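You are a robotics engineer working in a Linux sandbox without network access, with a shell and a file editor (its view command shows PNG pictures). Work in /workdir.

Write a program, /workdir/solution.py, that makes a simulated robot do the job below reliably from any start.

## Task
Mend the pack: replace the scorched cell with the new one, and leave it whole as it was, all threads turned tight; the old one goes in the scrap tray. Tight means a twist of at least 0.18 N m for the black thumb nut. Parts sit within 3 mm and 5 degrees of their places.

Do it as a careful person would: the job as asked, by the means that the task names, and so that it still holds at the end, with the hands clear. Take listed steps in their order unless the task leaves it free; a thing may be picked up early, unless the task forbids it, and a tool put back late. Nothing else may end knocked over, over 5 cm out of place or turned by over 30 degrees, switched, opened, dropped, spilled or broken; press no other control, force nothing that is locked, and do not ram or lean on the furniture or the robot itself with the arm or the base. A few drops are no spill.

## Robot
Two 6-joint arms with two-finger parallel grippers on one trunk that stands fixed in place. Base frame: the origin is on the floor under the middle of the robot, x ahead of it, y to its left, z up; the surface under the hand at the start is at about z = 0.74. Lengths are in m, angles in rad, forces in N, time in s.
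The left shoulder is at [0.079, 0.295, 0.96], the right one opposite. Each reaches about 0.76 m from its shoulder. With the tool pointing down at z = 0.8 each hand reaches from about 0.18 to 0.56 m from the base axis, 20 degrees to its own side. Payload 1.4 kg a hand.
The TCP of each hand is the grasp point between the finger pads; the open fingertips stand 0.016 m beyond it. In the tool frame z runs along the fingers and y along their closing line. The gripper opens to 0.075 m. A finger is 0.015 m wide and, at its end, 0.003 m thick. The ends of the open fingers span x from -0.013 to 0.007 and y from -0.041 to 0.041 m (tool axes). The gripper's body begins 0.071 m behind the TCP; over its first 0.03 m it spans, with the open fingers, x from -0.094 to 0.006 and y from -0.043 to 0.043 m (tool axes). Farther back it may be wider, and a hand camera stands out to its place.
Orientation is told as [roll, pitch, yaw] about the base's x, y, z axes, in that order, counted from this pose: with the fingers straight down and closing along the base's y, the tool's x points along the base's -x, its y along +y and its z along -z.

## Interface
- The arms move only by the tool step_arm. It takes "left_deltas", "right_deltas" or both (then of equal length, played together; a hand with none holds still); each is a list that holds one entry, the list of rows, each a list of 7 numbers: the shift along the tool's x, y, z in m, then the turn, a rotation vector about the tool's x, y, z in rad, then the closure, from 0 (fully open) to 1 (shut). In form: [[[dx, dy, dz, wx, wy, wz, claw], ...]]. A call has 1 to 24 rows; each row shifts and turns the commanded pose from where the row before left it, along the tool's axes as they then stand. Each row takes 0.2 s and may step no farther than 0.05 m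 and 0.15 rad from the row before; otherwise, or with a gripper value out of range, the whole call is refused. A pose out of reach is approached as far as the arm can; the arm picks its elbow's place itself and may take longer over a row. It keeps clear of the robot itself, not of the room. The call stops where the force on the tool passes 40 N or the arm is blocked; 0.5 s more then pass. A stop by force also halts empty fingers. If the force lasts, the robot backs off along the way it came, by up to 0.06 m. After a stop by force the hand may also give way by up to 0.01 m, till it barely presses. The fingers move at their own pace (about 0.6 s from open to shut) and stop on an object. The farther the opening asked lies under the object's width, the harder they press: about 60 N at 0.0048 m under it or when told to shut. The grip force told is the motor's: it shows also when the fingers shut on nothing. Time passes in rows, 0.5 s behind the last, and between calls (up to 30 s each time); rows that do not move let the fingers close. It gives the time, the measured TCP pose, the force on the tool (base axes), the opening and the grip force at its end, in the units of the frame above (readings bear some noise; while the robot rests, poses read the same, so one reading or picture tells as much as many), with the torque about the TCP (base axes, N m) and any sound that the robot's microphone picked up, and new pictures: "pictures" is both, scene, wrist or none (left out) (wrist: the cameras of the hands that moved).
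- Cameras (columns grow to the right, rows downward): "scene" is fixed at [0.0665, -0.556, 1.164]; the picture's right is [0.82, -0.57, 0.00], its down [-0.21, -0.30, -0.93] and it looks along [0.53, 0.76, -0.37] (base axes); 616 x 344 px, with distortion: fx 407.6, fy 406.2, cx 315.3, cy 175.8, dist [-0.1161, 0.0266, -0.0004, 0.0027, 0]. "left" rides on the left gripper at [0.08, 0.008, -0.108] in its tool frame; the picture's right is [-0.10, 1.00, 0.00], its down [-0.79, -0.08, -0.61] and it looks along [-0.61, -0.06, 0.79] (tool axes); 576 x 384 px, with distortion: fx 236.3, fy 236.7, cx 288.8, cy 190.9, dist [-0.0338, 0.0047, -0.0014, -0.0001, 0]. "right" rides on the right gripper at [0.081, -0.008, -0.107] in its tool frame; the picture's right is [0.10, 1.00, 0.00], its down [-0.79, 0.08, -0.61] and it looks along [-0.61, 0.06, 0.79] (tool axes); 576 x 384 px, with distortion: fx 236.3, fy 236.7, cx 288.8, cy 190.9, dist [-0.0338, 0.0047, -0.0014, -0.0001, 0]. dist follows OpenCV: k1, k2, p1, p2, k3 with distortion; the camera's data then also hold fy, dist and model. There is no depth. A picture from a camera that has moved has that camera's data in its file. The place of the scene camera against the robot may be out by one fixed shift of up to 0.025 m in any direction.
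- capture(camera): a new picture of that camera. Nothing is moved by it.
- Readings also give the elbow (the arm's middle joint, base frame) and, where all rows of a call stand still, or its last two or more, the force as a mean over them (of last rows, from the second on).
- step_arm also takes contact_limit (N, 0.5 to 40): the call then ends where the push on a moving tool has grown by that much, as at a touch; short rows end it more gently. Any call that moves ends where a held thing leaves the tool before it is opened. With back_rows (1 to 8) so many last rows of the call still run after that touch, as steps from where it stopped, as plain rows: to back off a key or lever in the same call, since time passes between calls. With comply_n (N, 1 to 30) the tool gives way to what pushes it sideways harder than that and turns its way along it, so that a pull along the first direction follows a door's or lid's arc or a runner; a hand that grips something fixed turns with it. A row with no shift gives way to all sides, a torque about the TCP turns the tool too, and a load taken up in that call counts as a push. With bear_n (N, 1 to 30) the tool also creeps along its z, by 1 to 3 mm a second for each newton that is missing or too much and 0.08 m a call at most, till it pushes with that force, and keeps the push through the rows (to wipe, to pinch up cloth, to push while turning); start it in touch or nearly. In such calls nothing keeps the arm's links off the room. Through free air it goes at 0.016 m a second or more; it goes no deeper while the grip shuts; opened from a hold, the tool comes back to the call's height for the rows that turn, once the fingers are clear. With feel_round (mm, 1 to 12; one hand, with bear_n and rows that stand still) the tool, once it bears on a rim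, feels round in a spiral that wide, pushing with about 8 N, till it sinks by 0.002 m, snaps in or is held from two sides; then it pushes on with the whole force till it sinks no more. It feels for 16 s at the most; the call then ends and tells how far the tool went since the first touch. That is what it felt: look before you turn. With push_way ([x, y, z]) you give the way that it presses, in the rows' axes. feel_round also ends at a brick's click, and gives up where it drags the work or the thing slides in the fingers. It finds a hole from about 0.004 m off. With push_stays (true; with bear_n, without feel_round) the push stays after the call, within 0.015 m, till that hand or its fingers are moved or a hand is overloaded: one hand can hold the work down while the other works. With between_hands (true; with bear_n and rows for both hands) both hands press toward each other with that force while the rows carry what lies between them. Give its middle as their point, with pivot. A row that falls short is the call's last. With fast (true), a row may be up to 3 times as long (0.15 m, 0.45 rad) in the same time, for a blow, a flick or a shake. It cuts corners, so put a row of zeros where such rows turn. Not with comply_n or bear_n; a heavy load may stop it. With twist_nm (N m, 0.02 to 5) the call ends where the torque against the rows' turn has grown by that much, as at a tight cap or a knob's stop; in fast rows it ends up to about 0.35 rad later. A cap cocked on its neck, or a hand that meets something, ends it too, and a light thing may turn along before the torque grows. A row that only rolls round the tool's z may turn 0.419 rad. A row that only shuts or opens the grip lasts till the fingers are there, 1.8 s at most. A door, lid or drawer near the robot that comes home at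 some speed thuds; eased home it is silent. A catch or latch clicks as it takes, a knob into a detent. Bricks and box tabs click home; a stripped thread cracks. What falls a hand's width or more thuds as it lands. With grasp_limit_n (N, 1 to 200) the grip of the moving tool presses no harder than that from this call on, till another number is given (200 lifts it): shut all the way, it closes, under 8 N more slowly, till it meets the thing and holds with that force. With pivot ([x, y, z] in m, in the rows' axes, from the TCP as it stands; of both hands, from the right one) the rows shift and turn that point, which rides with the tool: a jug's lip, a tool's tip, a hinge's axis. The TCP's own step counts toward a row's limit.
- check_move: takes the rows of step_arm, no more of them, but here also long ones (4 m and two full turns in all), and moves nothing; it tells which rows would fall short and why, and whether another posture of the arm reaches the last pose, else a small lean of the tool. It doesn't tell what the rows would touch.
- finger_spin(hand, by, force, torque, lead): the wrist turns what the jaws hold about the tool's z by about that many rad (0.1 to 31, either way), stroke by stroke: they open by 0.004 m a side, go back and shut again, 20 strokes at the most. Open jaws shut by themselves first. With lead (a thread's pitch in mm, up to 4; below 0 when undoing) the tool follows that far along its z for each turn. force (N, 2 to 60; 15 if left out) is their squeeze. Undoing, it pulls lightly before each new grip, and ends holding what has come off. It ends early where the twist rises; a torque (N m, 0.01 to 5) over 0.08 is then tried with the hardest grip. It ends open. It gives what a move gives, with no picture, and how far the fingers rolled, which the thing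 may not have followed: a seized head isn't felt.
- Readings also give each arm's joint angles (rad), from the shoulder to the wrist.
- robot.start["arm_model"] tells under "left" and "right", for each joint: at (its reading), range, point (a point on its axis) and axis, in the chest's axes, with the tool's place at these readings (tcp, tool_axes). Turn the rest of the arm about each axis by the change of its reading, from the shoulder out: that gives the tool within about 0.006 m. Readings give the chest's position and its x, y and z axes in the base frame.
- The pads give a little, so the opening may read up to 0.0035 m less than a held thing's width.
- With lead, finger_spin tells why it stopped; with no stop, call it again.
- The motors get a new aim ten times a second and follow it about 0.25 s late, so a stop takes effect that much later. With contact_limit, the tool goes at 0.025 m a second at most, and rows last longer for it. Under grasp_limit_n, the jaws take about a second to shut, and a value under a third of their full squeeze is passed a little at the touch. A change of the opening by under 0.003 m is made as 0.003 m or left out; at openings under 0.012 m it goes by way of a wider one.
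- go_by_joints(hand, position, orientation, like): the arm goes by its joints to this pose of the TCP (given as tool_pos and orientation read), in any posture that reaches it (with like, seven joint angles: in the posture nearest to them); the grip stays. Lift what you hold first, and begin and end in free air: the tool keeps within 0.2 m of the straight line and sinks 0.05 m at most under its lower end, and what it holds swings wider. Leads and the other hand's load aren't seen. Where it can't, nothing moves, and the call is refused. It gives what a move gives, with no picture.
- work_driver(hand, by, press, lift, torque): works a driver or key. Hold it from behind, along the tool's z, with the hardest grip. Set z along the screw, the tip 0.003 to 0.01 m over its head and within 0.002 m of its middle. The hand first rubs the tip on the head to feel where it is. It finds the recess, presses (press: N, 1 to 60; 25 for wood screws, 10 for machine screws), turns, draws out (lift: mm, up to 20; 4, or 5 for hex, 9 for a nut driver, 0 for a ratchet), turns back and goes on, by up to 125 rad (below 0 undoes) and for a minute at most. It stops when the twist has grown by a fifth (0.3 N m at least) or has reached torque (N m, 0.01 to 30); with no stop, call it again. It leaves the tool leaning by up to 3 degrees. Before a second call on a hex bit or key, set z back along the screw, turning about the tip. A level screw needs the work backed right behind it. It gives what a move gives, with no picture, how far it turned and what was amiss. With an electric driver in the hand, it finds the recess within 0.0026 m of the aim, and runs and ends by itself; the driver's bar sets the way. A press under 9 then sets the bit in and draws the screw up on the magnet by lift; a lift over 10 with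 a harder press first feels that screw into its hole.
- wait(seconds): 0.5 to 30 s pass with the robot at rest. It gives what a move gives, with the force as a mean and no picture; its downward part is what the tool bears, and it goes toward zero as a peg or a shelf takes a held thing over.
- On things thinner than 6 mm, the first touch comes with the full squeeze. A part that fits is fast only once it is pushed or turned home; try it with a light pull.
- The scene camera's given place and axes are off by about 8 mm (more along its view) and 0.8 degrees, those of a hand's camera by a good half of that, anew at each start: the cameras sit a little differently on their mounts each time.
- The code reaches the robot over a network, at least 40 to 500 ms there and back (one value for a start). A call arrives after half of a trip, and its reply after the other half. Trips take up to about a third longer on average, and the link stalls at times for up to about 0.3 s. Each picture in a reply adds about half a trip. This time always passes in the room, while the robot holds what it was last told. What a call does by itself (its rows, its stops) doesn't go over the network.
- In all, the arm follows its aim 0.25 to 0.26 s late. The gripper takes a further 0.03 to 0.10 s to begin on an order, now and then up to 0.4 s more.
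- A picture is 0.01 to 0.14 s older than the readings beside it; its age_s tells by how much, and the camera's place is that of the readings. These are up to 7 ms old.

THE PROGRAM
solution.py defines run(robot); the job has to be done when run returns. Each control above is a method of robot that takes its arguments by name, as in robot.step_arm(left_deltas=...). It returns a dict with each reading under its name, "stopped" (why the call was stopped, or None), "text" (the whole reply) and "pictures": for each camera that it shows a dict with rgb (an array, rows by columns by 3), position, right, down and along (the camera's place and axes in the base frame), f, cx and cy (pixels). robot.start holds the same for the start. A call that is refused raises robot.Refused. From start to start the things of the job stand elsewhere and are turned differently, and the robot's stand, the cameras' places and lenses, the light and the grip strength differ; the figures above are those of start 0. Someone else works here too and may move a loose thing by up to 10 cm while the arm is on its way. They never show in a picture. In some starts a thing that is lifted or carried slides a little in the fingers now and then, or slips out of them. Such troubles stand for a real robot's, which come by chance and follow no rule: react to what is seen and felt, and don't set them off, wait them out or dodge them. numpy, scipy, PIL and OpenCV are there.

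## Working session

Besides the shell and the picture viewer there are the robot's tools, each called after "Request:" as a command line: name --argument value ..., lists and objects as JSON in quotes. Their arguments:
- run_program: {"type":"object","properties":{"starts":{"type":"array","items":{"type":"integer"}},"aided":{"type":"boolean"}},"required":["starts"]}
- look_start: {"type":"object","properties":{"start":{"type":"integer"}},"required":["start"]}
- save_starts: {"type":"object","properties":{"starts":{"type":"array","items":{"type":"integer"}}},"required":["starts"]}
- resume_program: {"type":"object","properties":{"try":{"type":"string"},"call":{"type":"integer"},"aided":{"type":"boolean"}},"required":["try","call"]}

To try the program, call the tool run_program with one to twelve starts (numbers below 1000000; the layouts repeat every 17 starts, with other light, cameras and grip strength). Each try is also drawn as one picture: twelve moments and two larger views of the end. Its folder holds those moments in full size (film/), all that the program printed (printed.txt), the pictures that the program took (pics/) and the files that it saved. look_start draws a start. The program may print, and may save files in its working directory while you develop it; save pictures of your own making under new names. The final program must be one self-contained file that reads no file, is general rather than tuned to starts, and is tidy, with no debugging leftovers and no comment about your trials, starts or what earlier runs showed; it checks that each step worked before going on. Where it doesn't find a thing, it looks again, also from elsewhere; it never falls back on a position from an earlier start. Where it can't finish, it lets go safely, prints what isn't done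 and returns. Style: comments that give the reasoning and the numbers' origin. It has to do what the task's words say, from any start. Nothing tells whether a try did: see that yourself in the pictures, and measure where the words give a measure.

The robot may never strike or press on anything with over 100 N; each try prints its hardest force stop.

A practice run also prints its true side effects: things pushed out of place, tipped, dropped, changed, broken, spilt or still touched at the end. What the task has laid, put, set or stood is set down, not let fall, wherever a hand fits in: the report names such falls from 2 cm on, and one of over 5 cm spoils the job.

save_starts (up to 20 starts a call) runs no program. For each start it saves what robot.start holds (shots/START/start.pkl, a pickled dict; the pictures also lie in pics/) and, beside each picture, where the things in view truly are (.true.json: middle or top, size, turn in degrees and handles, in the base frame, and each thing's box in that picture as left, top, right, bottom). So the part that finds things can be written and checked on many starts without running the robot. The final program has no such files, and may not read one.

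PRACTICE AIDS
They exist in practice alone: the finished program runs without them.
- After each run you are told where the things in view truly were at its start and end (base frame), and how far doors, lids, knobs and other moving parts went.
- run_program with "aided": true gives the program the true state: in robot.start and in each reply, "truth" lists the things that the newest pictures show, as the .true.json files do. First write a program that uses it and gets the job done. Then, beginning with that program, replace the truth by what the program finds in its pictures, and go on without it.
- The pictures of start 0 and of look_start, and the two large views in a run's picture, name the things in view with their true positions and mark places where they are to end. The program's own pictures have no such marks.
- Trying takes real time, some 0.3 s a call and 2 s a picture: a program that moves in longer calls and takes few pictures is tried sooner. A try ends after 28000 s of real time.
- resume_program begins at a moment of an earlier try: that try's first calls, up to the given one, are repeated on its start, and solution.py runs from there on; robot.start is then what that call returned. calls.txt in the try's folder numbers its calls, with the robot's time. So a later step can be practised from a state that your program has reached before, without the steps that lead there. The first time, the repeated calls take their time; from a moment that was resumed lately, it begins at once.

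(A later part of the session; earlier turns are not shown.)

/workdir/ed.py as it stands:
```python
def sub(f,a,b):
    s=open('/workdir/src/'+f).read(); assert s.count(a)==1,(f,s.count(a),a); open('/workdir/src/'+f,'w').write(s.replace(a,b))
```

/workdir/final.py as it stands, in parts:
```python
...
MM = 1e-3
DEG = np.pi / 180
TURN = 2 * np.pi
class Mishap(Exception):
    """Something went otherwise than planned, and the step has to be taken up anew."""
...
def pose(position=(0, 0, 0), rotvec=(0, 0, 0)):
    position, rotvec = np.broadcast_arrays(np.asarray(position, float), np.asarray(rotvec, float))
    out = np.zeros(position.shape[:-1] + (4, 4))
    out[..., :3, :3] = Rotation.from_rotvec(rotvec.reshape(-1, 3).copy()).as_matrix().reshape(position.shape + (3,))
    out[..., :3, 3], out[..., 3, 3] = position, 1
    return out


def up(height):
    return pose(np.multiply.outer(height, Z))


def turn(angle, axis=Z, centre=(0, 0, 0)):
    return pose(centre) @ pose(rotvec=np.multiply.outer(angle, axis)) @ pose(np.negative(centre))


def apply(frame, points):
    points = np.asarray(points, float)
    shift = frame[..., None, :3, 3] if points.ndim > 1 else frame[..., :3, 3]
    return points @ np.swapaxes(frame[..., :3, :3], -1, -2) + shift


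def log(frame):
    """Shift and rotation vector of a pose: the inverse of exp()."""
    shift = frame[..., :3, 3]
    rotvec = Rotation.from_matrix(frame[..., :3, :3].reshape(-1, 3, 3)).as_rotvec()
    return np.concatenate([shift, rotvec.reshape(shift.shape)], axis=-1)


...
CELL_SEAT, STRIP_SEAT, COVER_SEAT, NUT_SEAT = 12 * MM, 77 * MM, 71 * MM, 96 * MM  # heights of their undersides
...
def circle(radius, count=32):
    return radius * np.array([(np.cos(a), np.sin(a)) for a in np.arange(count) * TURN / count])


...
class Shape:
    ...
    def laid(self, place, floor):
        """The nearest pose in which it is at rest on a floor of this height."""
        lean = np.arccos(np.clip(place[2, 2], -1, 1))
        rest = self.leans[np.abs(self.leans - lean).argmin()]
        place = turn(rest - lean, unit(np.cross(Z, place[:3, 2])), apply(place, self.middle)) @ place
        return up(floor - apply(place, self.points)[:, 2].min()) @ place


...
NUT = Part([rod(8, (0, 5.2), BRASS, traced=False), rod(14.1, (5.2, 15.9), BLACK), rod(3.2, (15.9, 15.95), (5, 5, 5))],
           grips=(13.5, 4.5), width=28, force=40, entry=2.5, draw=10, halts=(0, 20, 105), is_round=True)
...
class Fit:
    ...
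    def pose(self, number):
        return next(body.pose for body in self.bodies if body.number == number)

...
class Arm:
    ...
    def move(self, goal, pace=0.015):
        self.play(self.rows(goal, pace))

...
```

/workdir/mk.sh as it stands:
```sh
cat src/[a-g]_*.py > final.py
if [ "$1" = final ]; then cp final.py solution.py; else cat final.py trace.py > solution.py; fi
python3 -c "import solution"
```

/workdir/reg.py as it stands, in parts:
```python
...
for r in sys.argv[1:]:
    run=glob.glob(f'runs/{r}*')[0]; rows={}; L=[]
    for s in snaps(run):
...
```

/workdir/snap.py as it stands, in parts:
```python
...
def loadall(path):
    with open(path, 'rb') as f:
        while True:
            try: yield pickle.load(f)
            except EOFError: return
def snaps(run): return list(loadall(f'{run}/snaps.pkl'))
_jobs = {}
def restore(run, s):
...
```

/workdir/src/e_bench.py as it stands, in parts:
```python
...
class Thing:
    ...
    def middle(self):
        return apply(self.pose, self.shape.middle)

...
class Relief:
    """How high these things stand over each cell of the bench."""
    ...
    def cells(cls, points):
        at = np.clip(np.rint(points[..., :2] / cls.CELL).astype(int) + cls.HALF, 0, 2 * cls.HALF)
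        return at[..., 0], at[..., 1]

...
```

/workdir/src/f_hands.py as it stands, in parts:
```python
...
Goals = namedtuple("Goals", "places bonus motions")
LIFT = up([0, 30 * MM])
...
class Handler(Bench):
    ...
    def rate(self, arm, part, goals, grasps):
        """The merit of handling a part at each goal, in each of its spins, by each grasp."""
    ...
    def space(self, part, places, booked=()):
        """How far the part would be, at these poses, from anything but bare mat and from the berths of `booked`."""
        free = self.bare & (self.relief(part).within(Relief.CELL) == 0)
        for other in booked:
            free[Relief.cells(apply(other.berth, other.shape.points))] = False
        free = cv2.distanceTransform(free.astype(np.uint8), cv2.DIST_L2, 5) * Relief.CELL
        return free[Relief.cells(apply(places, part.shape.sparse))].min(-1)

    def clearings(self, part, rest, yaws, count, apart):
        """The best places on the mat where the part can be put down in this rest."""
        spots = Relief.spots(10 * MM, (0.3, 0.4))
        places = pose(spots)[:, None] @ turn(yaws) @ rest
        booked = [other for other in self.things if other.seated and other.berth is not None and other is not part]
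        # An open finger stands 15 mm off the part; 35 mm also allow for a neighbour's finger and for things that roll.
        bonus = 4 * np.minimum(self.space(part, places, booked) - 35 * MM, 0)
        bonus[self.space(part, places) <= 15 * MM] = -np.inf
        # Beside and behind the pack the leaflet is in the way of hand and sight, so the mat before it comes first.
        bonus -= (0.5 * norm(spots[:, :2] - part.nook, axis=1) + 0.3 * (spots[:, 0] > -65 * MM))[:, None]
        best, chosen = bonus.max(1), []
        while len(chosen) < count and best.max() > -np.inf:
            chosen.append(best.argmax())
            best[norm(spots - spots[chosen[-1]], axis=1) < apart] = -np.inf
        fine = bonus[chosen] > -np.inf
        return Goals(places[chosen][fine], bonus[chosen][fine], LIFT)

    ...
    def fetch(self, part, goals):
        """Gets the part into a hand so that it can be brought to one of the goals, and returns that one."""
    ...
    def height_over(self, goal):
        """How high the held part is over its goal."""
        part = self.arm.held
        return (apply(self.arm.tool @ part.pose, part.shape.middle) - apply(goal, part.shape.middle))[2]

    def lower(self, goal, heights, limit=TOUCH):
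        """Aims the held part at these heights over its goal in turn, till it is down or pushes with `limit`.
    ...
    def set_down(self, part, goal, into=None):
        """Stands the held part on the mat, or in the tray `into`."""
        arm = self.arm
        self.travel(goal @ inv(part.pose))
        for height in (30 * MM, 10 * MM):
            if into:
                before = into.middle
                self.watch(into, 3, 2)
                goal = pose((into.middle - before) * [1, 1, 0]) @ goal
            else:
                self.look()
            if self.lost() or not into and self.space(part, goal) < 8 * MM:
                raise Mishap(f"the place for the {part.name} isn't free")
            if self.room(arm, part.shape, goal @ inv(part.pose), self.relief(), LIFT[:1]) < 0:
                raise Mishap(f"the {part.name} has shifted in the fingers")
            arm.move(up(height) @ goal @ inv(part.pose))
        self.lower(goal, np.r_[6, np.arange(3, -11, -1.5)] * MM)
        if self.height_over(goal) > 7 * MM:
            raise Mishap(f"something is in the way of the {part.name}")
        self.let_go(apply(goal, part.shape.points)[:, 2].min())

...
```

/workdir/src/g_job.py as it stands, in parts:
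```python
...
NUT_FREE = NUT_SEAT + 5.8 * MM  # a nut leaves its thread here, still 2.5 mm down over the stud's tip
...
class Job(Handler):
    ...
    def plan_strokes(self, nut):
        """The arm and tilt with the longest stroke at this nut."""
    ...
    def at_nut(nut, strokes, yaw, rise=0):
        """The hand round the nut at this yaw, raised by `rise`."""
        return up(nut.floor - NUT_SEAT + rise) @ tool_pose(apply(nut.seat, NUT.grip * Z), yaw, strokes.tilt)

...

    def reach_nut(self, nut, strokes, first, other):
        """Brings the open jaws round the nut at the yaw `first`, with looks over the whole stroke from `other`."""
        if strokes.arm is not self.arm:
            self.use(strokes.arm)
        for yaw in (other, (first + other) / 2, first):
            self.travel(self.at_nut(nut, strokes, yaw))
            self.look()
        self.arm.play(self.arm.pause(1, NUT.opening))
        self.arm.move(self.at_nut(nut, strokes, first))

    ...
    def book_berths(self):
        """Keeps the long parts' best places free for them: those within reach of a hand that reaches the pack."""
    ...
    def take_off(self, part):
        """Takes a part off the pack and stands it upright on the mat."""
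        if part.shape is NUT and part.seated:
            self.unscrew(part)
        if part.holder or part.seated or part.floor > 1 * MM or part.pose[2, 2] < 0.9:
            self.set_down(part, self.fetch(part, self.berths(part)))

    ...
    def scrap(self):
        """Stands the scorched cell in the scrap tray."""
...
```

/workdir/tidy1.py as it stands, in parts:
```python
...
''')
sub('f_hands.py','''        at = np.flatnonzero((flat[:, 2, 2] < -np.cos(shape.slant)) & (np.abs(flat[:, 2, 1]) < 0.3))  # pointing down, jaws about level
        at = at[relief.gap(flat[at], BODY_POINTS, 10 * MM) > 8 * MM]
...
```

```bash
cd /workdir; awk '/persist\(put in the cover/{f=1} f' runs/028_start204/note.txt | grep -v "best_goal\|-> \[\| fit " | sed 's/  */ /g; s/\[ /[/g' | cut -c1-170 | head -64
```

```text
1038.9 c527 persist(put in the cover, outer, cover)
1038.9 c527 put_back(cover)
1038.9 c527 fetch(cover, Goals(1))
1038.9 c527 choose_grasp(cover, Goals(1))
1038.9 c527 -> (left, <-0.0 -0.0 13.0 yaw -90 tilt 35 roll -0>)
1038.9 c527 pick(cover, <-0.0 -0.0 13.0 yaw -90 tilt 35 roll -0>)
1042.2 c528 . l 11 <-169.5 -1.8 80.7 yaw -71 tilt 35 roll 0> lag [-0.9 1.8 -4.4] w 37.4 F [3. -1. -0.6] Tz -0.04
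1043.2 c529 . l 1 <-169.8 -2.3 80.7 yaw -71 tilt 35 roll -0> lag [-0.5 1.1 -2.5] w 68.4 F [0.4 -0.3 -1.1] Tz -0.02
1044.0 c530 look#88 left <-169.4 -1.4 80.6 yaw -70 tilt 34 roll -0> cover True [-167.6 -1.9 -0.5 | 0.0 -0.2 20.2]
1045.7 c531 . l 3 <-168.2 -0.0 40.3 yaw -70 tilt 35 roll 0> lag [-0.6 2. -0.2] w 68.4 F [2.2 -1.8 -1.5] Tz 0.0
1046.5 c532 look#89 left <-168.9 -0.6 40.2 yaw -70 tilt 35 roll 0> cover True [-167.7 -2.0 -0.3 | -0.0 -0.0 20.1]
1047.9 c533 . l 2 <-167.3 -0.8 13.1 yaw -70 tilt 35 roll 0> lag [0.4 1.3 0.6] w 68.4 F [-2.1 1. 2. ] Tz 0.02
1048.7 c534 look#90 left <-167.6 -0.9 13.2 yaw -70 tilt 35 roll 0> cover True [-167.8 -2.1 -0.4 | -0.0 -0.2 20.0]
1049.8 c535 . l 1 <-166.2 -2.0 13.3 yaw -70 tilt 35 roll 0> lag [1.5 0.1 0.7] w 68.4 F [-3. 0.1 0.9] Tz 0.01
1050.6 c536 . l 1 <-167.3 -1.4 12.4 yaw -70 tilt 35 roll 0> lag [0.5 0.7 -0.2] w 68.4 F [0.1 0.4 1.7] Tz -0.04
1052.7 c537 . l 1 <-167.9 -0.9 12.1 yaw -70 tilt 35 roll 0> lag [-0.1 1.2 -0.5] w 47.8 F [0.1 -0.1 -0.8] Tz -0.01
1053.7 c538 . l 2 <-169.0 1.1 17.0 yaw -70 tilt 34 roll 0> lag [-1.1 1.9 -2.6] w 47.8 F [0.5 -1.1 -2.9] Tz -0.02
1054.7 c539 . l 2 <-168.5 0.7 23.6 yaw -70 tilt 34 roll 0> lag [-0.6 1.5 -3.4] w 47.8 F [0.2 -0.4 -2.4] Tz 0.04
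1055.5 c540 look#91 left <-168.4 1.4 23.4 yaw -70 tilt 34 roll 0> HELD [-168.1 0.1 11.2 | 0.4 0.4 20.3] slid [-0.2 -0.2 0.3 | 0.0 0.4 0.1]
1055.5 c540 insert(cover, [0.0 0.0 71.0 | 0.0 0.0 0.0])
1057.5 c541 STOP stopped in row 5 (left hand): the held thing left the tool; the commanded pose is now the measured one
1057.5 c541 . l 13 <-167.5 1.5 88.7 yaw -69 tilt 34 roll 0> lag [0. 0. 0.] w 34.2 F [-2.1 0.4 -0.3] Tz 0.0
1057.5 c541 !! insert: Mishap the left arm was stopped: stopped in row 5 (left hand): the held thing left the tool; the commanded pose is now the measured one
1057.5 c541 !! put_back: Mishap the left arm was stopped: stopped in row 5 (left hand): the held thing left the tool; the commanded pose is now the measured one
1057.5 c541 put_back(cover)
1057.5 c541 fetch(cover, Goals(1))
1057.5 c541 insert(cover, [0.0 0.0 71.0 | 0.0 0.0 0.0])
1059.8 c542 . l 8 <-44.9 2.4 119.5 yaw -90 tilt 35 roll 1> lag [-0. 1.1 -0.7] w 0.0 F [-6.2 0.3 -0.4] Tz 0.01
1059.8 c542 !! insert: Mishap the cover slipped out of the fingers
1059.8 c542 !! put_back: Mishap the cover slipped out of the fingers
1061.0 c543 . l 1 <-44.9 1.1 119.7 yaw -90 tilt 35 roll 1> lag [-0. -0.2 -0.5] w 48.4 F [2. -0.5 1.2] Tz -0.02
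1061.0 c543 recover(cover)
1061.0 c543 find(cover)
1061.8 c544 . l 1 <-44.9 1.1 119.6 yaw -90 tilt 35 roll 1> lag [0. -0. -0.1] w 48.4 F [1.4 -0.4 0.2] Tz -0.01
1062.7 c545 look#92 left <-44.8 1.4 119.2 yaw -90 tilt 35 roll 1>
1062.7 c545 spot cover 0.58 [-167.2 2.7 -0.1 | 0.2 -0.1 22.6] cpu 1.1
1062.7 c545 put_back(cover)
1062.7 c545 fetch(cover, Goals(1))
1062.7 c545 choose_grasp(cover, Goals(1))
1062.7 c545 -> (left, <-0.0 -0.0 13.0 yaw -90 tilt 35 roll -0>)
1062.7 c545 pick(cover, <-0.0 -0.0 13.0 yaw -90 tilt 35 roll -0>)
1066.0 c546 . l 6 <-166.0 2.6 84.8 yaw -68 tilt 35 roll -0> lag [1.3 0.2 -0.9] w 48.4 F [4.5 -0.9 -1.3] Tz -0.05
1067.0 c547 . l 1 <-166.8 2.4 85.6 yaw -68 tilt 35 roll -0> lag [0. 0.1 0.1] w 68.4 F [-0.3 0.3 -1.2] Tz -0.04
1067.9 c548 look#93 left <-166.3 3.0 85.6 yaw -67 tilt 35 roll -0> cover True [-168.8 1.7 -0.4 | 0.0 -0.1 22.8]
1069.7 c549 . l 4 <-169.4 1.8 41.9 yaw -67 tilt 35 roll 0> lag [-0.5 0.2 1.3] w 68.4 F [-2.1 0.5 3. ] Tz -0.01
1070.5 c550 look#94 left <-169.5 2.1 41.5 yaw -67 tilt 35 roll 0> cover True [-168.7 1.5 -0.4 | -0.0 -0.0 22.7]
1071.9 c551 . l 2 <-169.0 2.0 13.5 yaw -67 tilt 35 roll 0> lag [-0.1 0.5 1.3] w 68.4 F [0.2 0. 1.1] Tz -0.02
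1072.7 c552 look#95 left <-169.0 1.8 13.9 yaw -67 tilt 35 roll 0> cover True [-168.6 1.0 -0.4 | 0.0 -0.1 22.7]
1073.8 c553 . l 1 <-169.7 0.8 12.4 yaw -67 tilt 35 roll 0> lag [-1. -0.2 -0.1] w 68.4 F [-0.4 0.8 1.3] Tz 0.0
1074.7 c554 . l 1 <-169.1 1.5 12.7 yaw -67 tilt 35 roll 0> lag [-0.5 0.5 0.2] w 68.4 F [-2. 0.5 2.1] Tz -0.01
1076.5 c555 . l 1 <-167.9 1.0 12.8 yaw -67 tilt 35 roll 0> lag [0.8 0.1 0.3] w 47.8 F [0.2 -0.7 0.4] Tz 0.03
1077.5 c556 . l 2 <-169.2 1.5 17.5 yaw -67 tilt 35 roll 0> lag [-1.2 0.4 -2.7] w 47.8 F [-0.5 -0.5 -2.6] Tz -0.01
1078.5 c557 . l 2 <-168.9 1.9 25.9 yaw -67 tilt 35 roll -0> lag [-0.9 0.8 -1.9] w 47.8 F [0.4 0. -1.5] Tz 0.0
1079.3 c558 look#96 left <-169.7 1.2 26.0 yaw -67 tilt 35 roll -0> HELD [-170.1 1.9 13.2 | 0.3 0.1 22.7] slid [-0.1 0.5 0.4 | 0.0 0.0 0.1]
1079.3 c558 insert(cover, [0.0 0.0 71.0 | 0.0 0.0 0.0])
1082.9 c559 . l 13 <-43.8 1.3 119.4 yaw -89 tilt 35 roll 0> lag [0.3 1.2 -1.5] w 47.8 F [-5.6 1.7 -1.5] Tz 0.03
1083.8 c560 look#97 left <-43.4 1.3 120.0 yaw -89 tilt 35 roll 0> HELD [-43.5 2.2 107.2 | 0.4 -0.4 0.7] slid [-0.2 0.5 0.5 | 0.0 -0.0 0.1]
1085.5 c561 . l 4 <0.9 0.3 127.9 yaw -90 tilt 35 roll 0> lag [0.6 0.9 -0.9] w 47.8 F [-8.2 1.1 -1.5] Tz 0.03
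1086.4 c562 look#98 left <1.0 0.4 128.0 yaw -90 tilt 35 roll 0> HELD [0.9 1.2 115.3 | -0.0 -0.1 0.4] slid [-0.2 0.5 0.5 | 0.0 -0.0 0.1]
1088.0 c563 . l 3 <-0.5 -0.4 117.4 yaw -90 tilt 35 roll -0> lag [-0.6 0.3 -0.8] w 47.8 F [-6.7 1.2 -1.3] Tz 0.06
1088.8 c564 look#99 left <0.2 -0.3 118.1 yaw -90 tilt 35 roll -0> HELD [0.0 0.5 105.4 | 0.0 0.2 0.1] slid [-0.2 0.5 0.5 | 0.0 -0.0 0.1]
1090.2 c565 . l 2 <0.0 -1.0 113.1 yaw -90 tilt 35 roll -0> lag [-0.2 -0.3 0.4] w 47.8 F [0.5 -0.2 0.9] Tz -0.01
1090.2 c565 lower([0.0 0.0 71.0 | 0.0 0.0 0.0], array(7,))
1091.0 c566 . l 1 <-0.5 -0.4 111.0 yaw -90 tilt 35 roll -0> lag [-0.7 0.3 -0.3] w 47.8 F [-2.2 -0.6 0.2] Tz 0.01
```

```bash
cd /workdir; export OMP_NUM_THREADS=1 OPENBLAS_NUM_THREADS=1; cat > t29.py <<'E'
"""whole plan, without motion, from the state after the survey of real runs; optionally with things moved at random"""
from snap import *
from snap import _p,_hand
moves=float(os.environ.get('MOVE',0)); rng=np.random.default_rng(int(os.environ.get('SEED',0)))
for r in sys.argv[1:]:
    run=glob.glob(f'runs/{r}*')[0]
    s=next(s for s in loadall(f'{run}/snaps.pkl') if 'reach_nut' in s['chain'])
    job,pic=restore(run,s); job.travel=lambda *a,**k:None; job.watch=lambda *a:None
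    for t in job.things:
        t.berth=None
        if t.pose is not None and t is job.new_cell: job.bare[Relief.cells(apply(t.pose,t.shape.points)[:,None]+np.c_[circle(.008,8),np.zeros(8)])]=True
    out=[f"new {job.new_cell.middle[:2]/MM}"]
    def use(arm): job.arm=arm
    def pick(part,g): part.pose=inv(g); part.grasp=g; part.holder=job.arm; job.arm.held=part; part.seated=False
    def put(part,goal,into=None):
        m=job.rate(job.arm,part,Goals(goal[None],0,LIFT),part.grasp[None]).max(); l=log(goal)
        part.holder=job.arm.held=None; part.pose=part.shape.laid(goal,0); part.floor=0
        out.append(f"{part.name[:5]} {job.arm.name[0]}({l[0]/MM:.0f} {l[1]/MM:.0f} {l[5]/DEG:.0f}) m{m:.2f} s{job.space(part,goal)/MM:.0f}")
    def shed(part): raise Mishap('shed')
    job.use,job.pick,job.set_down,job.shed=use,pick,put,shed
    def disturb(part):
        if rng.random()<moves and not part.seated:
            for _ in range(50):
                a=rng.random()*TURN; new=pose(rng.uniform(.03,.1)*np.array([np.cos(a),np.sin(a),0]))@turn(rng.normal()*.2,Z,part.middle)@part.pose
                if job.space(part,new)>10*MM: part.pose=new; out.append(f'MOVED {part.name} {part.middle[:2]/MM}'); break
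    def home(part,goals):
        disturb(part); job.fetch(part,goals); part.holder=job.arm.held=None; part.pose=part.seat; part.seated=True
    t0=time.time(); job.book_berths()
    try:
        for n in job.nuts:
            st=job.plan_strokes(n); job.arm=st.arm; pick(n,inv(n.seat)@job.at_nut(n,st,st.high)); job.take_off(n)
        job.take_off(job.cover); job.take_off(job.strip)
        c=job.old_cell=job.cells[1]; job.new_cell.seat=c.seat; job.scrap()
        for p in (job.new_cell,job.strip,job.cover): home(p,Goals(p.seat[None],0,up([0,p.shape.draw])))
        for n in job.nuts[::-1]:
            home(n,Goals((up(NUT_FREE-NUT_SEAT)@n.seat)[None],0,np.vstack([up([0, NUT.draw]), turn(np.array([-45, -90]) * DEG, Z, n.seat[:3,3])])))
    except (Mishap,Unfinished) as e: out.append('FAILED '+str(e))
    print(r,' | '.join(out),f'{time.time()-t0:.0f}s',flush=True)
E
python3 t29.py 028_start211 027_start41 028_start209 028_start220 027_start32 023_start31 023_start27 028_start215 2>&1 | tail -20; ls runs | tr '\n' ' '
```

```text
028_start211 new [-117.7    2. ] | left  l(-100 150 -150) m0.14 s36 | right l(-220 -60 -90) m0.25 s30 | cover l(-130 -90 30) m0.26 s18 | conta l(-160 -180 30) m0.22 s21 | cell l(-90 90 105) m0.26 s21 | cell r(1 -272 60) m0.25 s0 35s
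027_start41 new [-117.6    1. ] | left  l(-100 150 -150) m0.14 s38 | right l(-100 -80 15) m0.18 s32 | cover l(-170 -180 30) m0.24 s22 | conta l(-140 -110 30) m0.26 s23 | cell l(-90 90 105) m0.26 s23 | cell r(1 -271 60) m0.25 s0 37s
028_start209 new [95.8 89.5] | left  l(-100 150 -90) m0.28 s36 | right l(-100 -160 -45) m0.28 s41 | cover l(-180 0 0) m0.23 s56 | conta l(-100 0 0) m0.23 s35 | cell l(-19 -231 60) m0.27 s0 | new c l(-130 178 127) m0.25 s16 | new c l(-70 330 90) m0.19 s50 54s
028_start220 new [-69.6 153.7] | left  l(-150 160 -150) m0.27 s33 | right l(-100 -160 -60) m0.28 s41 | cover l(-180 0 0) m0.22 s40 | conta l(-100 0 0) m0.25 s35 | cell l(-19 -272 75) m0.26 s0 | new c l(-150 340 45) m0.15 s38 38s
027_start32 new [-135.5  127.3] | left  l(-140 240 -75) m0.28 s36 | right l(-110 -270 -45) m0.21 s37 | cover l(-160 -120 30) m0.26 s31 | conta l(-150 10 30) m0.25 s35 | cell l(-110 60 75) m0.28 s35 | cell r(1 -273 45) m0.26 s0 40s
023_start31 new [-113.7   54.2] | left  l(-100 160 -90) m0.28 s39 | right l(-90 -180 -75) m0.28 s25 | cover l(-160 -200 30) m0.26 s29 | conta l(-160 -50 30) m0.26 s36 | cell l(-18 -232 -105) m0.28 s0 22s
023_start27 new [ 91.  -49.4] | left  l(-100 150 -90) m0.28 s36 | right l(-100 -160 -30) m0.21 s42 | cover l(-180 0 0) m0.23 s55 | conta l(-100 0 0) m0.23 s36 | cell l(-170 160 75) m0.28 s40 | cell l(1 -254 0) m0.23 s0 | new c l(-100 220 0) m0.25 s40 68s
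028_start215 new [ 77.4 200.4] | left  l(-100 150 -90) m0.28 s36 | right l(-100 -160 -30) m0.28 s41 | cover l(-180 0 0) m0.25 s56 | conta l(-100 0 0) m0.25 s36 | cell l(-19 -233 45) m0.26 s0 25s
003_start1 004_start0 004_start1 004_start11 004_start4 005_start1 006_start1 007_start1 008_start1 009_start1 009_start3 010_start1 011_start1 012_start1 013_start1 014_start1 015_start1 016_start1 016_start14 017_start1 017_start14 018_start1 018_start7 019_start116 019_start17 019_start2 019_start24 019_start33 019_start38 019_start45 019_start56 019_start76 019_start95 020_start18 021_start18 022_start19 022_start21 022_start35 023_start22 023_start24 023_start25 023_start27 023_start31 023_start33 024_start24 025_start25 026_start25 027_start32 027_start34 027_start39 027_start41 028_start204 028_start205 028_start208 028_start209 028_start210 028_start211 028_start215 028_start220 
```

```bash
cd /workdir; export OMP_NUM_THREADS=1 OPENBLAS_NUM_THREADS=1; python3 - <<'E'
from ed import sub
sub('f_hands.py','''        # An open finger stands 15 mm off the part; 35 mm also allow for a neighbour's finger and for things that roll.
        bonus = 4 * np.minimum(self.space(part, places, booked) - 35 * MM, 0)
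        bonus[self.space(part, places) <= 15 * MM] = -np.inf
''','''        # An open finger needs 15 mm beside the part; 35 mm also leave room for a neighbour's, and for a part to roll.
        spare = self.space(part, places, booked)
        bonus = 4 * np.minimum(spare - 35 * MM, 0) - 0.2 * (spare <= 15 * MM)
        bonus[self.space(part, places) <= 15 * MM] = -np.inf
''')
E
sh mk.sh; sed -i "s/t0=time.time(); job.book_berths()/t0=time.time(); job.book_berths(); out.append('B '+_p(job.strip.berth)+_p(job.cover.berth))/" t29.py; python3 t29.py 028_start211 027_start41 023_start24 2>&1 | tail; MOVE=1 python3 t29.py 028_start211 027_start41 028_start209 028_start220 027_start32 023_start31 2>&1 | sed 's/B .*| cell/cell/' | tail
```

```text
028_start211 new [-117.7    2. ] | B [-140.0 -90.0 0.0 | 0.0 0.0 30.0][-160.0 -190.0 0.0 | 0.0 0.0 30.0] | left  l(-100 150 -150) m0.14 s36 | right l(-220 -60 -90) m0.25 s30 | cover l(-160 -180 30) m0.22 s16 | conta l(-130 -90 30) m0.26 s31 | cell l(-90 90 105) m0.26 s21 | cell r(1 -272 60) m0.25 s0 37s
027_start41 new [-117.6    1. ] | B [-150.0 -110.0 0.0 | 0.0 0.0 30.0][-170.0 -180.0 0.0 | 0.0 0.0 30.0] | left  l(-100 150 -150) m0.14 s38 | right l(-100 -80 15) m0.18 s32 | cover l(-170 -180 30) m0.24 s22 | conta l(-140 -110 30) m0.26 s23 | cell l(-90 90 105) m0.26 s23 | cell r(1 -271 60) m0.25 s0 38s
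023_start24 new [-117.9    1.2] | B [-150.0 -110.0 0.0 | 0.0 0.0 30.0][-170.0 -190.0 0.0 | 0.0 0.0 30.0] | left  l(-100 150 -165) m0.14 s38 | right l(-130 -50 0) m0.27 s21 | cover l(-170 -190 30) m0.24 s21 | conta l(-140 -120 30) m0.26 s20 | cell l(-90 90 105) m0.26 s21 | cell r(0 -273 60) m0.25 s0 39s
028_start211 new [-117.7    2. ] | cell r(1 -272 60) m0.25 s0 | MOVED new cell [-81.3 -84.5] | MOVED contact strip [-91.9 -83.2] | MOVED cover [-146.8 -224.2] | MOVED right nut [-208.4  -25.5] | MOVED left nut [-120.7  111.2] 38s
027_start41 new [-117.6    1. ] | cell r(1 -271 60) m0.25 s0 | MOVED new cell [-207.7   36.5] | MOVED contact strip [-173.6  -60.1] | MOVED cover [-172.6 -133.2] | MOVED right nut [-181.7 -108.9] | MOVED left nut [-174.5  195.4] | FAILED no grasp brings the left nut to its place 55s
028_start209 new [95.8 89.5] | cell l(-19 -231 60) m0.27 s0 | MOVED new cell [119.1  56.8] | FAILED no grasp brings the new cell to its place 33s
028_start220 new [-69.6 153.7] | cell l(-19 -272 75) m0.26 s0 | MOVED new cell [-125.2  236.4] | new c l(-178 366 -91) m0.12 s18 | new c l(-90 140 -135) m0.18 s29 | MOVED contact strip [-105.5  -35.7] | MOVED cover [-146.5  -19.7] | MOVED right nut [-115.1 -220.4] | MOVED left nut [-127.1  100. ] 53s
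027_start32 new [-135.5  127.3] | cell r(1 -273 45) m0.26 s0 | MOVED new cell [-107.4   60.8] | MOVED contact strip [-195.5   98.6] | MOVED cover [-197.6  -42.9] | MOVED right nut [-169.  -236.3] | MOVED left nut [-89.1 300.7] 42s
023_start31 new [-113.7   54.2] | cell l(-18 -232 -105) m0.28 s0 | MOVED new cell [-80.5   4.5] | MOVED contact strip [-182.8   30.6] | MOVED cover [-187.3 -177.8] | MOVED right nut [-153.  -147.2] | MOVED left nut [-72.7 210.5] 24s
```

```bash
cd /workdir; for r in runs/02[2-8]_*; do grep -H -A14 "!! pick: Mishap.*isn't where\|!! set_down: Mishap.*isn't where\|!! pick: Mishap.*another grasp" $r/note.txt | grep "Mishap\|spot" | grep -v "fetch\|put_back\|screw_on\|start_nut" | sed 's/runs\///; s/\/note.txt//; s/  */ /g' | cut -c1-130; done; echo; awk '/persist\(put in the new cell/{f=1} f' runs/028_start209/note.txt | grep -v "best_goal\|-> \[\| fit \| \. \|detours\|-> (array\|lower\|-> True\|-> False" | sed 's/  */ /g; s/\[ /[/g' | cut -c1-170 | head -64
```

```text
022_start19: 690.9 c336 !! pick: Mishap the scorched cell isn't where it was
022_start19- 690.9 c336 !! scrap: Mishap the scorched cell isn't where it was
022_start19- 694.3 c339 spot scorched cell 0.28 cpu 3.6
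022_start19- 701.3 c342 spot scorched cell 0.28 cpu 2.4
023_start25: 853.0 c422 !! set_down: Mishap the scrap tray isn't where it was
023_start25- 853.0 c422 !! scrap: Mishap the scrap tray isn't where it was
023_start25- 855.8 c424 spot scrap tray 0.36 [-1.6 -272.2 -0.5 | -0.0 -0.0 -0.0] cpu 1.2
023_start27:1022.7 c426 !! set_down: Mishap the scorched cell isn't where it was
023_start27-1022.7 c426 !! scrap: Mishap the scorched cell isn't where it was
023_start27-1027.0 c429 spot scorched cell 0.70 [-18.0 -269.7 4.4 | 0.8 0.9 -11.2] cpu 3.3
023_start27:1037.0 c432 !! pick: Mishap the scrap tray isn't where it was
023_start27-1041.5 c435 spot scrap tray 0.28 cpu 0.4
023_start27:1090.4 c462 !! set_down: Mishap the new cell isn't where it was
023_start27-1094.7 c465 spot new cell 0.66 [-86.6 98.5 -0.0 | -0.0 0.2 5.0] cpu 3.1
023_start31: 853.7 c445 !! pick: Mishap the left nut isn't where it was
023_start31- 858.4 c448 spot left nut 0.28 cpu 1.6
027_start39: 900.8 c464 !! set_down: Mishap the new cell isn't where it was
027_start39- 904.5 c467 spot new cell 0.74 [-79.5 212.2 0.8 | 0.3 0.9 4.1] cpu 3.3
028_start205:1301.5 c701 !! pick: Mishap the left nut isn't where it was
028_start205-1305.1 c704 spot left nut 0.28 cpu 0.8
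028_start209: 923.0 c375 !! pick: Mishap the new cell needs another grasp
028_start209:1038.2 c436 !! set_down: Mishap the new cell isn't where it was
028_start209-1043.7 c439 spot new cell 0.64 [-76.0 211.3 0.3 | 0.1 0.6 5.6] cpu 2.8

 911.5 c372 persist(put in the new cell, outer, new cell)
 911.5 c372 put_back(new cell)
 911.5 c372 fetch(new cell, Goals(1))
 911.5 c372 choose_grasp(new cell, Goals(1))
 911.5 c372 -> (left, [1.4 9.2 46.1 | 58.8 31.3 -70.0]) cpu 5.4
 911.5 c372 pick(new cell, [1.4 9.2 46.1 | 58.8 31.3 -70.0])
 923.0 c375 look#63 left <117.1 89.7 89.2 yaw -18 tilt 30 roll 0> new cell True [62.8 88.3 12.5 | 68.8 70.0 70.0]
 923.0 c375 !! pick: Mishap the new cell needs another grasp
 923.0 c375 !! fetch: Mishap the new cell needs another grasp
 923.0 c375 !! put_back: Mishap the new cell needs another grasp
 925.5 c376 put_back(new cell)
 925.5 c376 fetch(new cell, Goals(1))
 925.5 c376 choose_grasp(new cell, Goals(1))
 925.5 c376 -> (left, [1.7 8.8 45.4 | 55.5 27.4 -72.3]) cpu 6.1
 925.5 c376 pick(new cell, [1.7 8.8 45.4 | 55.5 27.4 -72.3])
 935.8 c379 look#64 left <112.6 88.5 83.9 yaw -19 tilt 35 roll -0> new cell True [63.0 89.5 12.8 | 68.9 69.9 69.9]
 938.9 c381 look#65 left <112.7 90.4 41.1 yaw -19 tilt 35 roll -0> new cell True [63.9 89.9 12.5 | 69.2 70.1 69.6]
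 941.9 c383 look#66 left <113.1 89.6 12.1 yaw -19 tilt 35 roll -0> new cell True [64.4 89.2 11.9 | 68.7 69.8 70.0]
 953.0 c391 look#67 left <112.3 93.1 21.1 yaw -19 tilt 34 roll 0> HELD [66.1 108.0 23.4 | 78.2 56.7 55.2] slid [-0.9 1.0 0.2 | 0.8 0.8 0.0]
 953.0 c391 set_down(new cell, [-166.2 308.1 13.1 | 87.8 23.5 23.5])
 964.2 c393 look#68 left <-141.1 268.9 86.1 yaw -60 tilt 35 roll 0> HELD [-166.1 310.9 87.8 | 88.4 24.1 23.7] slid [-0.9 1.2 -0.2 | 0.9 0.8 -0.0]
 967.5 c395 look#69 left <-142.1 267.2 41.7 yaw -61 tilt 35 roll 0> HELD [-166.6 309.3 42.9 | 88.0 23.5 23.4] slid [-1.0 1.1 -0.1 | 0.8 0.9 -0.0]
 975.1 c401 let_go(0.0000)
 978.0 c403 look#70 left <-141.5 266.5 11.5 yaw -61 tilt 35 roll 0> new cell True [-166.0 308.4 12.6 | 87.8 23.6 23.6]
 978.0 c403 choose_grasp(new cell, Goals(1))
 978.0 c403 -> (left, <-0.0 -0.0 50.0 yaw -90 tilt 60 roll -0>) cpu 5.2
 978.0 c403 pick(new cell, <-0.0 -0.0 50.0 yaw -90 tilt 60 roll -0>)
 989.8 c406 look#71 left <-138.7 264.6 85.9 yaw -60 tilt -29 roll -0> new cell True [-168.2 311.2 12.8 | 87.7 23.5 23.5]
 992.9 c408 look#72 left <-141.7 264.9 41.9 yaw -60 tilt -29 roll -0> new cell True [-168.5 311.5 12.7 | 87.7 23.5 23.5]
 998.1 c412 look#73 left <-143.0 270.5 14.2 yaw -60 tilt -30 roll 0> new cell True [-168.5 311.6 12.7 | 87.7 23.6 23.5]
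1006.8 c418 look#74 left <-142.8 268.4 25.0 yaw -60 tilt -30 roll -0> HELD [-167.1 310.4 24.9 | 87.3 23.3 23.5] slid [-0.1 -0.4 1.4 | -0.2 -0.0 0.0]
1006.8 c418 set_down(new cell, [-80.0 210.0 0.0 | 0.0 0.0 90.0])
1017.7 c420 look#75 left <-81.6 210.9 120.4 yaw 0 tilt 58 roll 0> HELD [-83.5 211.1 72.4 | 1.6 1.2 90.2] slid [-0.2 0.1 2.0 | 0.3 0.1 0.0]
1021.0 c422 look#76 left <-82.0 210.4 76.1 yaw 0 tilt 60 roll 0> HELD [-85.2 210.4 29.2 | 0.7 0.5 90.1] slid [-0.0 0.0 0.0 | -0.0 0.0 -0.0]
1035.7 c434 let_go(0.0000)
1038.2 c436 look#77 left <-80.4 209.0 41.4 yaw 0 tilt 59 roll -0> new cell False [-77.4 210.2 0.0 | 0.0 0.0 90.0]
1038.2 c436 !! let_go: Mishap the new cell isn't where it was
1038.2 c436 !! set_down: Mishap the new cell isn't where it was
1038.2 c436 !! fetch: Mishap the new cell isn't where it was
1038.2 c436 !! put_back: Mishap the new cell isn't where it was
1040.4 c437 recover(new cell)
1040.4 c437 find(new cell)
1043.7 c439 look#78 left <-83.1 208.2 103.4 yaw 0 tilt 57 roll -1>
1043.7 c439 spot new cell 0.64 [-76.0 211.3 0.3 | 0.1 0.6 5.6] cpu 2.8
1043.7 c439 -> None cpu 3.0
1043.7 c439 -> None cpu 3.0
1043.7 c439 put_back(new cell)
1043.7 c439 fetch(new cell, Goals(1))
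1043.7 c439 choose_grasp(new cell, Goals(1))
1043.7 c439 -> (left, <0.0 0.0 50.0 yaw -15 tilt 25 roll 0>)
1043.7 c439 pick(new cell, <0.0 0.0 50.0 yaw -15 tilt 25 roll 0>)
1052.0 c442 look#79 left <-76.2 211.1 86.2 yaw -9 tilt 24 roll -1> new cell True [-74.4 210.9 -0.1 | 0.0 0.0 5.6]
1054.8 c444 look#80 left <-76.3 209.9 79.2 yaw -9 tilt 24 roll -0> new cell True [-74.3 210.7 -0.1 | -0.0 0.1 5.6]
1058.9 c447 look#81 left <-75.4 210.7 49.7 yaw -10 tilt 25 roll -0> new cell True [-74.7 211.3 -0.1 | -0.1 0.3 5.6]
1067.4 c453 look#82 left <-75.5 211.4 62.1 yaw -9 tilt 24 roll -0> HELD [-76.2 211.0 12.5 | -0.2 0.6 5.7] slid [0.3 -0.4 0.2 | -0.1 -0.1 -0.0]
1067.4 c453 insert(new cell, [0.0 -30.0 12.0 | 0.0 0.0 -60.0])
1072.8 c455 look#83 left <-45.0 -30.2 129.6 yaw -75 tilt 25 roll 0> HELD [-45.2 -29.6 80.2 | 0.4 0.2 -59.7] slid [0.0 -0.3 0.4 | -0.1 0.1 0.0]
1076.2 c457 look#84 left <0.1 -30.3 137.8 yaw -75 tilt 25 roll 0> HELD [-0.3 -30.1 88.3 | 0.1 0.2 -60.0] slid [0.1 -0.3 0.3 | -0.1 0.1 -0.0]
1089.3 c468 look#85 left <0.6 -28.9 97.7 yaw -75 tilt 25 roll -0> HELD [0.3 -28.6 48.0 | 0.2 0.2 -59.8] slid [0.0 -0.2 0.2 | 0.1 0.2 -0.0]
1116.5 c491 look#86 left <0.2 -29.8 61.4 yaw -75 tilt 25 roll 0> HELD [0.1 -29.5 11.8 | 0.3 -0.0 -59.8] slid [-0.2 0.0 0.2 | 0.4 0.4 -0.0]
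1116.5 c491 let_go(0.0120)
1120.4 c493 look#87 left <0.2 -29.8 61.8 yaw -75 tilt 25 roll 0> new cell True [-0.1 -29.9 11.9 | 0.3 0.4 -59.8]
1120.4 c493 -> None cpu 3.1
1120.4 c493 -> None cpu 37.2grep: runs/024_start24/note.txt: No such file or directory
grep: runs/025_start25/note.txt: No such file or directory
grep: runs/026_start25/note.txt: No such file or directory
```

```bash
cd /workdir; f() { awk -v p="$2" '$0~p{f=1} f' runs/$1/note.txt | grep "look#\|spot\|!! pick\|pick(\|go_to\|use(" | sed 's/  */ /g; s/\[ /[/g' | cut -c1-150 | head -$3; echo; }; f 028_start205 "persist.screw on the left" 12; f 022_start19 "c33[0-9].*pick" 16; f 023_start31 "c44[0-9].*pick" 10; grep -l "isn't where" runs/*/printed.txt | xargs grep -c "isn't where" | tr '\n' ' '
```

```text
1293.8 c696 pick(left nut, <-0.0 -0.0 13.5 yaw 75 tilt 25 roll 0>)
1299.2 c699 look#108 left <-113.2 149.8 85.2 yaw 1 tilt 25 roll 0> left nut True [-109.5 150.7 0.3 | 0.0 -0.1 -75.0]
1301.5 c701 look#109 left <-111.3 149.9 42.5 yaw 1 tilt 25 roll 0> left nut False [-109.5 150.7 0.3 | 0.0 -0.1 -75.0]
1301.5 c701 !! pick: Mishap the left nut isn't where it was
1305.1 c704 look#110 left <-114.3 149.9 84.6 yaw 1 tilt 25 roll -0>
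1305.1 c704 spot left nut 0.28 cpu 0.8
1305.1 c704 use(left)
1309.5 c707 look#111 left <-71.3 166.8 181.1 yaw 30 tilt 15 roll -0>
1309.5 c707 spot left nut 0.28 cpu 0.8
1309.5 c707 use(left)
1312.8 c709 look#112 left <-170.4 249.3 200.3 yaw 1 tilt -0 roll 0>
1312.8 c709 spot left nut 0.62 [-178.7 217.8 0.2 | 0.1 0.1 11.8] cpu 0.8

 683.7 c333 pick(scorched cell, <0.0 0.0 50.0 yaw -45 tilt 35 roll 0>)
 690.9 c336 look#68 right <-223.3 132.2 86.3 yaw 45 tilt 35 roll -0> scorched cell False [-221.2 130.0 -0.4 | -0.2 0.2 89.6]
 690.9 c336 !! pick: Mishap the scorched cell isn't where it was
 694.3 c339 look#69 right <-222.1 135.4 91.9 yaw 45 tilt 35 roll -0>
 694.3 c339 spot scorched cell 0.28 cpu 3.6
 694.3 c339 use(right)
 701.3 c342 look#70 right <-222.1 61.9 180.0 yaw 30 tilt 16 roll 9>
 701.3 c342 spot scorched cell 0.28 cpu 2.4
 701.3 c342 use(right)
 706.6 c344 look#71 right <-90.6 83.7 179.6 yaw 18 tilt 40 roll 7>
 706.6 c344 spot scorched cell 0.28 cpu 2.1
 706.6 c344 use(right)
 711.3 c346 look#72 right <-141.8 -33.1 191.5 yaw -1 tilt 10 roll 5>
 711.3 c346 spot scorched cell 0.28 cpu 1.7
 711.3 c346 use(right)
 716.6 c348 look#73 right <-6.6 39.0 167.9 yaw 72 tilt 45 roll -5>

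 845.5 c442 pick(contact strip, <0.0 0.0 14.0 yaw -90 tilt 25 roll 0>)
 853.7 c445 look#83 left <-163.1 133.6 85.3 yaw -84 tilt 25 roll 0> contact strip True [-161.5 132.6 -0.6 | -0.0 -0.1 5.8]
 853.7 c445 spot left nut 0.28 cpu 1.6
 853.7 c445 !! pick: Mishap the left nut isn't where it was
 858.4 c448 look#84 left <-162.3 133.7 85.3 yaw -84 tilt 25 roll 0>
 858.4 c448 spot left nut 0.28 cpu 1.6
 858.4 c448 use(left)
 865.8 c451 look#85 left <-68.2 169.5 181.7 yaw 29 tilt 15 roll -0>
 865.8 c451 spot left nut 0.53 [23.0 177.8 16.1 | -177.5 -29.9 -0.1] cpu 0.9
 865.8 c451 pick(contact strip, <0.0 0.0 14.0 yaw -90 tilt 25 roll 0>)

runs/020_start18/printed.txt:9 runs/021_start18/printed.txt:4 runs/022_start19/printed.txt:1 runs/022_start21/printed.txt:2 runs/023_start24/printed.txt:1 runs/023_start25/printed.txt:1 runs/023_start27/printed.txt:3 runs/023_start31/printed.txt:1 runs/027_start39/printed.txt:1 runs/027_start41/printed.txt:1 runs/028_start205/printed.txt:1 runs/028_start209/printed.txt:1 
```

```bash
cd /workdir; export OMP_NUM_THREADS=1 OPENBLAS_NUM_THREADS=1; python3 - <<'E'
from ed import sub
sub('f_hands.py','''        self.lower(goal, np.r_[6, np.arange(3, -11, -1.5)] * MM)
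        if self.height_over(goal) > 7 * MM:
            raise Mishap(f"something is in the way of the {part.name}")
''','''        unfelt = self.lower(goal, np.r_[6, np.arange(3, -11, -1.5)] * MM)
        if self.height_over(goal) > 7 * MM:
            raise Mishap(f"something is in the way of the {part.name}")
        if unfelt:  # a slanting hand gives way rather than pushes; left so, it would jump as the jaws open
            arm.move(up(self.height_over(goal) - 4 * MM) @ goal @ inv(part.pose), 0.005)
''')
E
sh mk.sh; awk 'length>120{print FILENAME":"FNR": "$0}' src/*.py; timeout 570 python3 fake.py 7 "seed=4, slip=0.002, mover=0.02" 2>&1 | tail -20
```

```text
While trying to take off the left nut: the place for the left nut isn't free.
While trying to put the scorched cell in the tray: the scorched cell isn't where it was.
While trying to put in the new cell: the new cell slipped out of the fingers.
While trying to put in the new cell: no grasp brings the new cell to its place.
While trying to put in the new cell: no grasp brings the new cell to its place.
While trying to put in the new cell: no grasp brings the new cell to its place.
While trying to put in the new cell: no grasp brings the new cell to its place.
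While trying to put in the new cell: no grasp brings the new cell to its place.
While trying to put in the new cell: no grasp brings the new cell to its place.
While trying to put in the new cell: no grasp brings the new cell to its place.
Stopped, as it went wrong eight times. Not done: put in the new cell; put in the contact strip; put in the cover; screw on the right nut; screw on the left nut; make sure that the first nut is still tight.
start 7 clock 764 real 187 pictures 89 ['new cell moved', 'old moved', 'new cell slipped', 'new cell fell 79']
[('old', '[0.2 -270.1 4.0 | 0.0 0.0 72.0]', 0), ('contact strip', '[-150.0 -29.7 0.0 | 0.0 -0.0 30.0]', 0), ('cover', '[-220.1 -89.7 0.0 | 0.0 -0.0 30.0]', 0), ('left nut', '[-110.0 120.9 0.0 | 0.0 -0.0 45.0]', -0.0), ('right nut', '[-270.0 -149.9 0.0 | 0.0 -0.0 55.0]', -0.0), ('new cell', '[-58.3 -9.9 13.1 | 70.4 67.5 67.5]', 0)]
```

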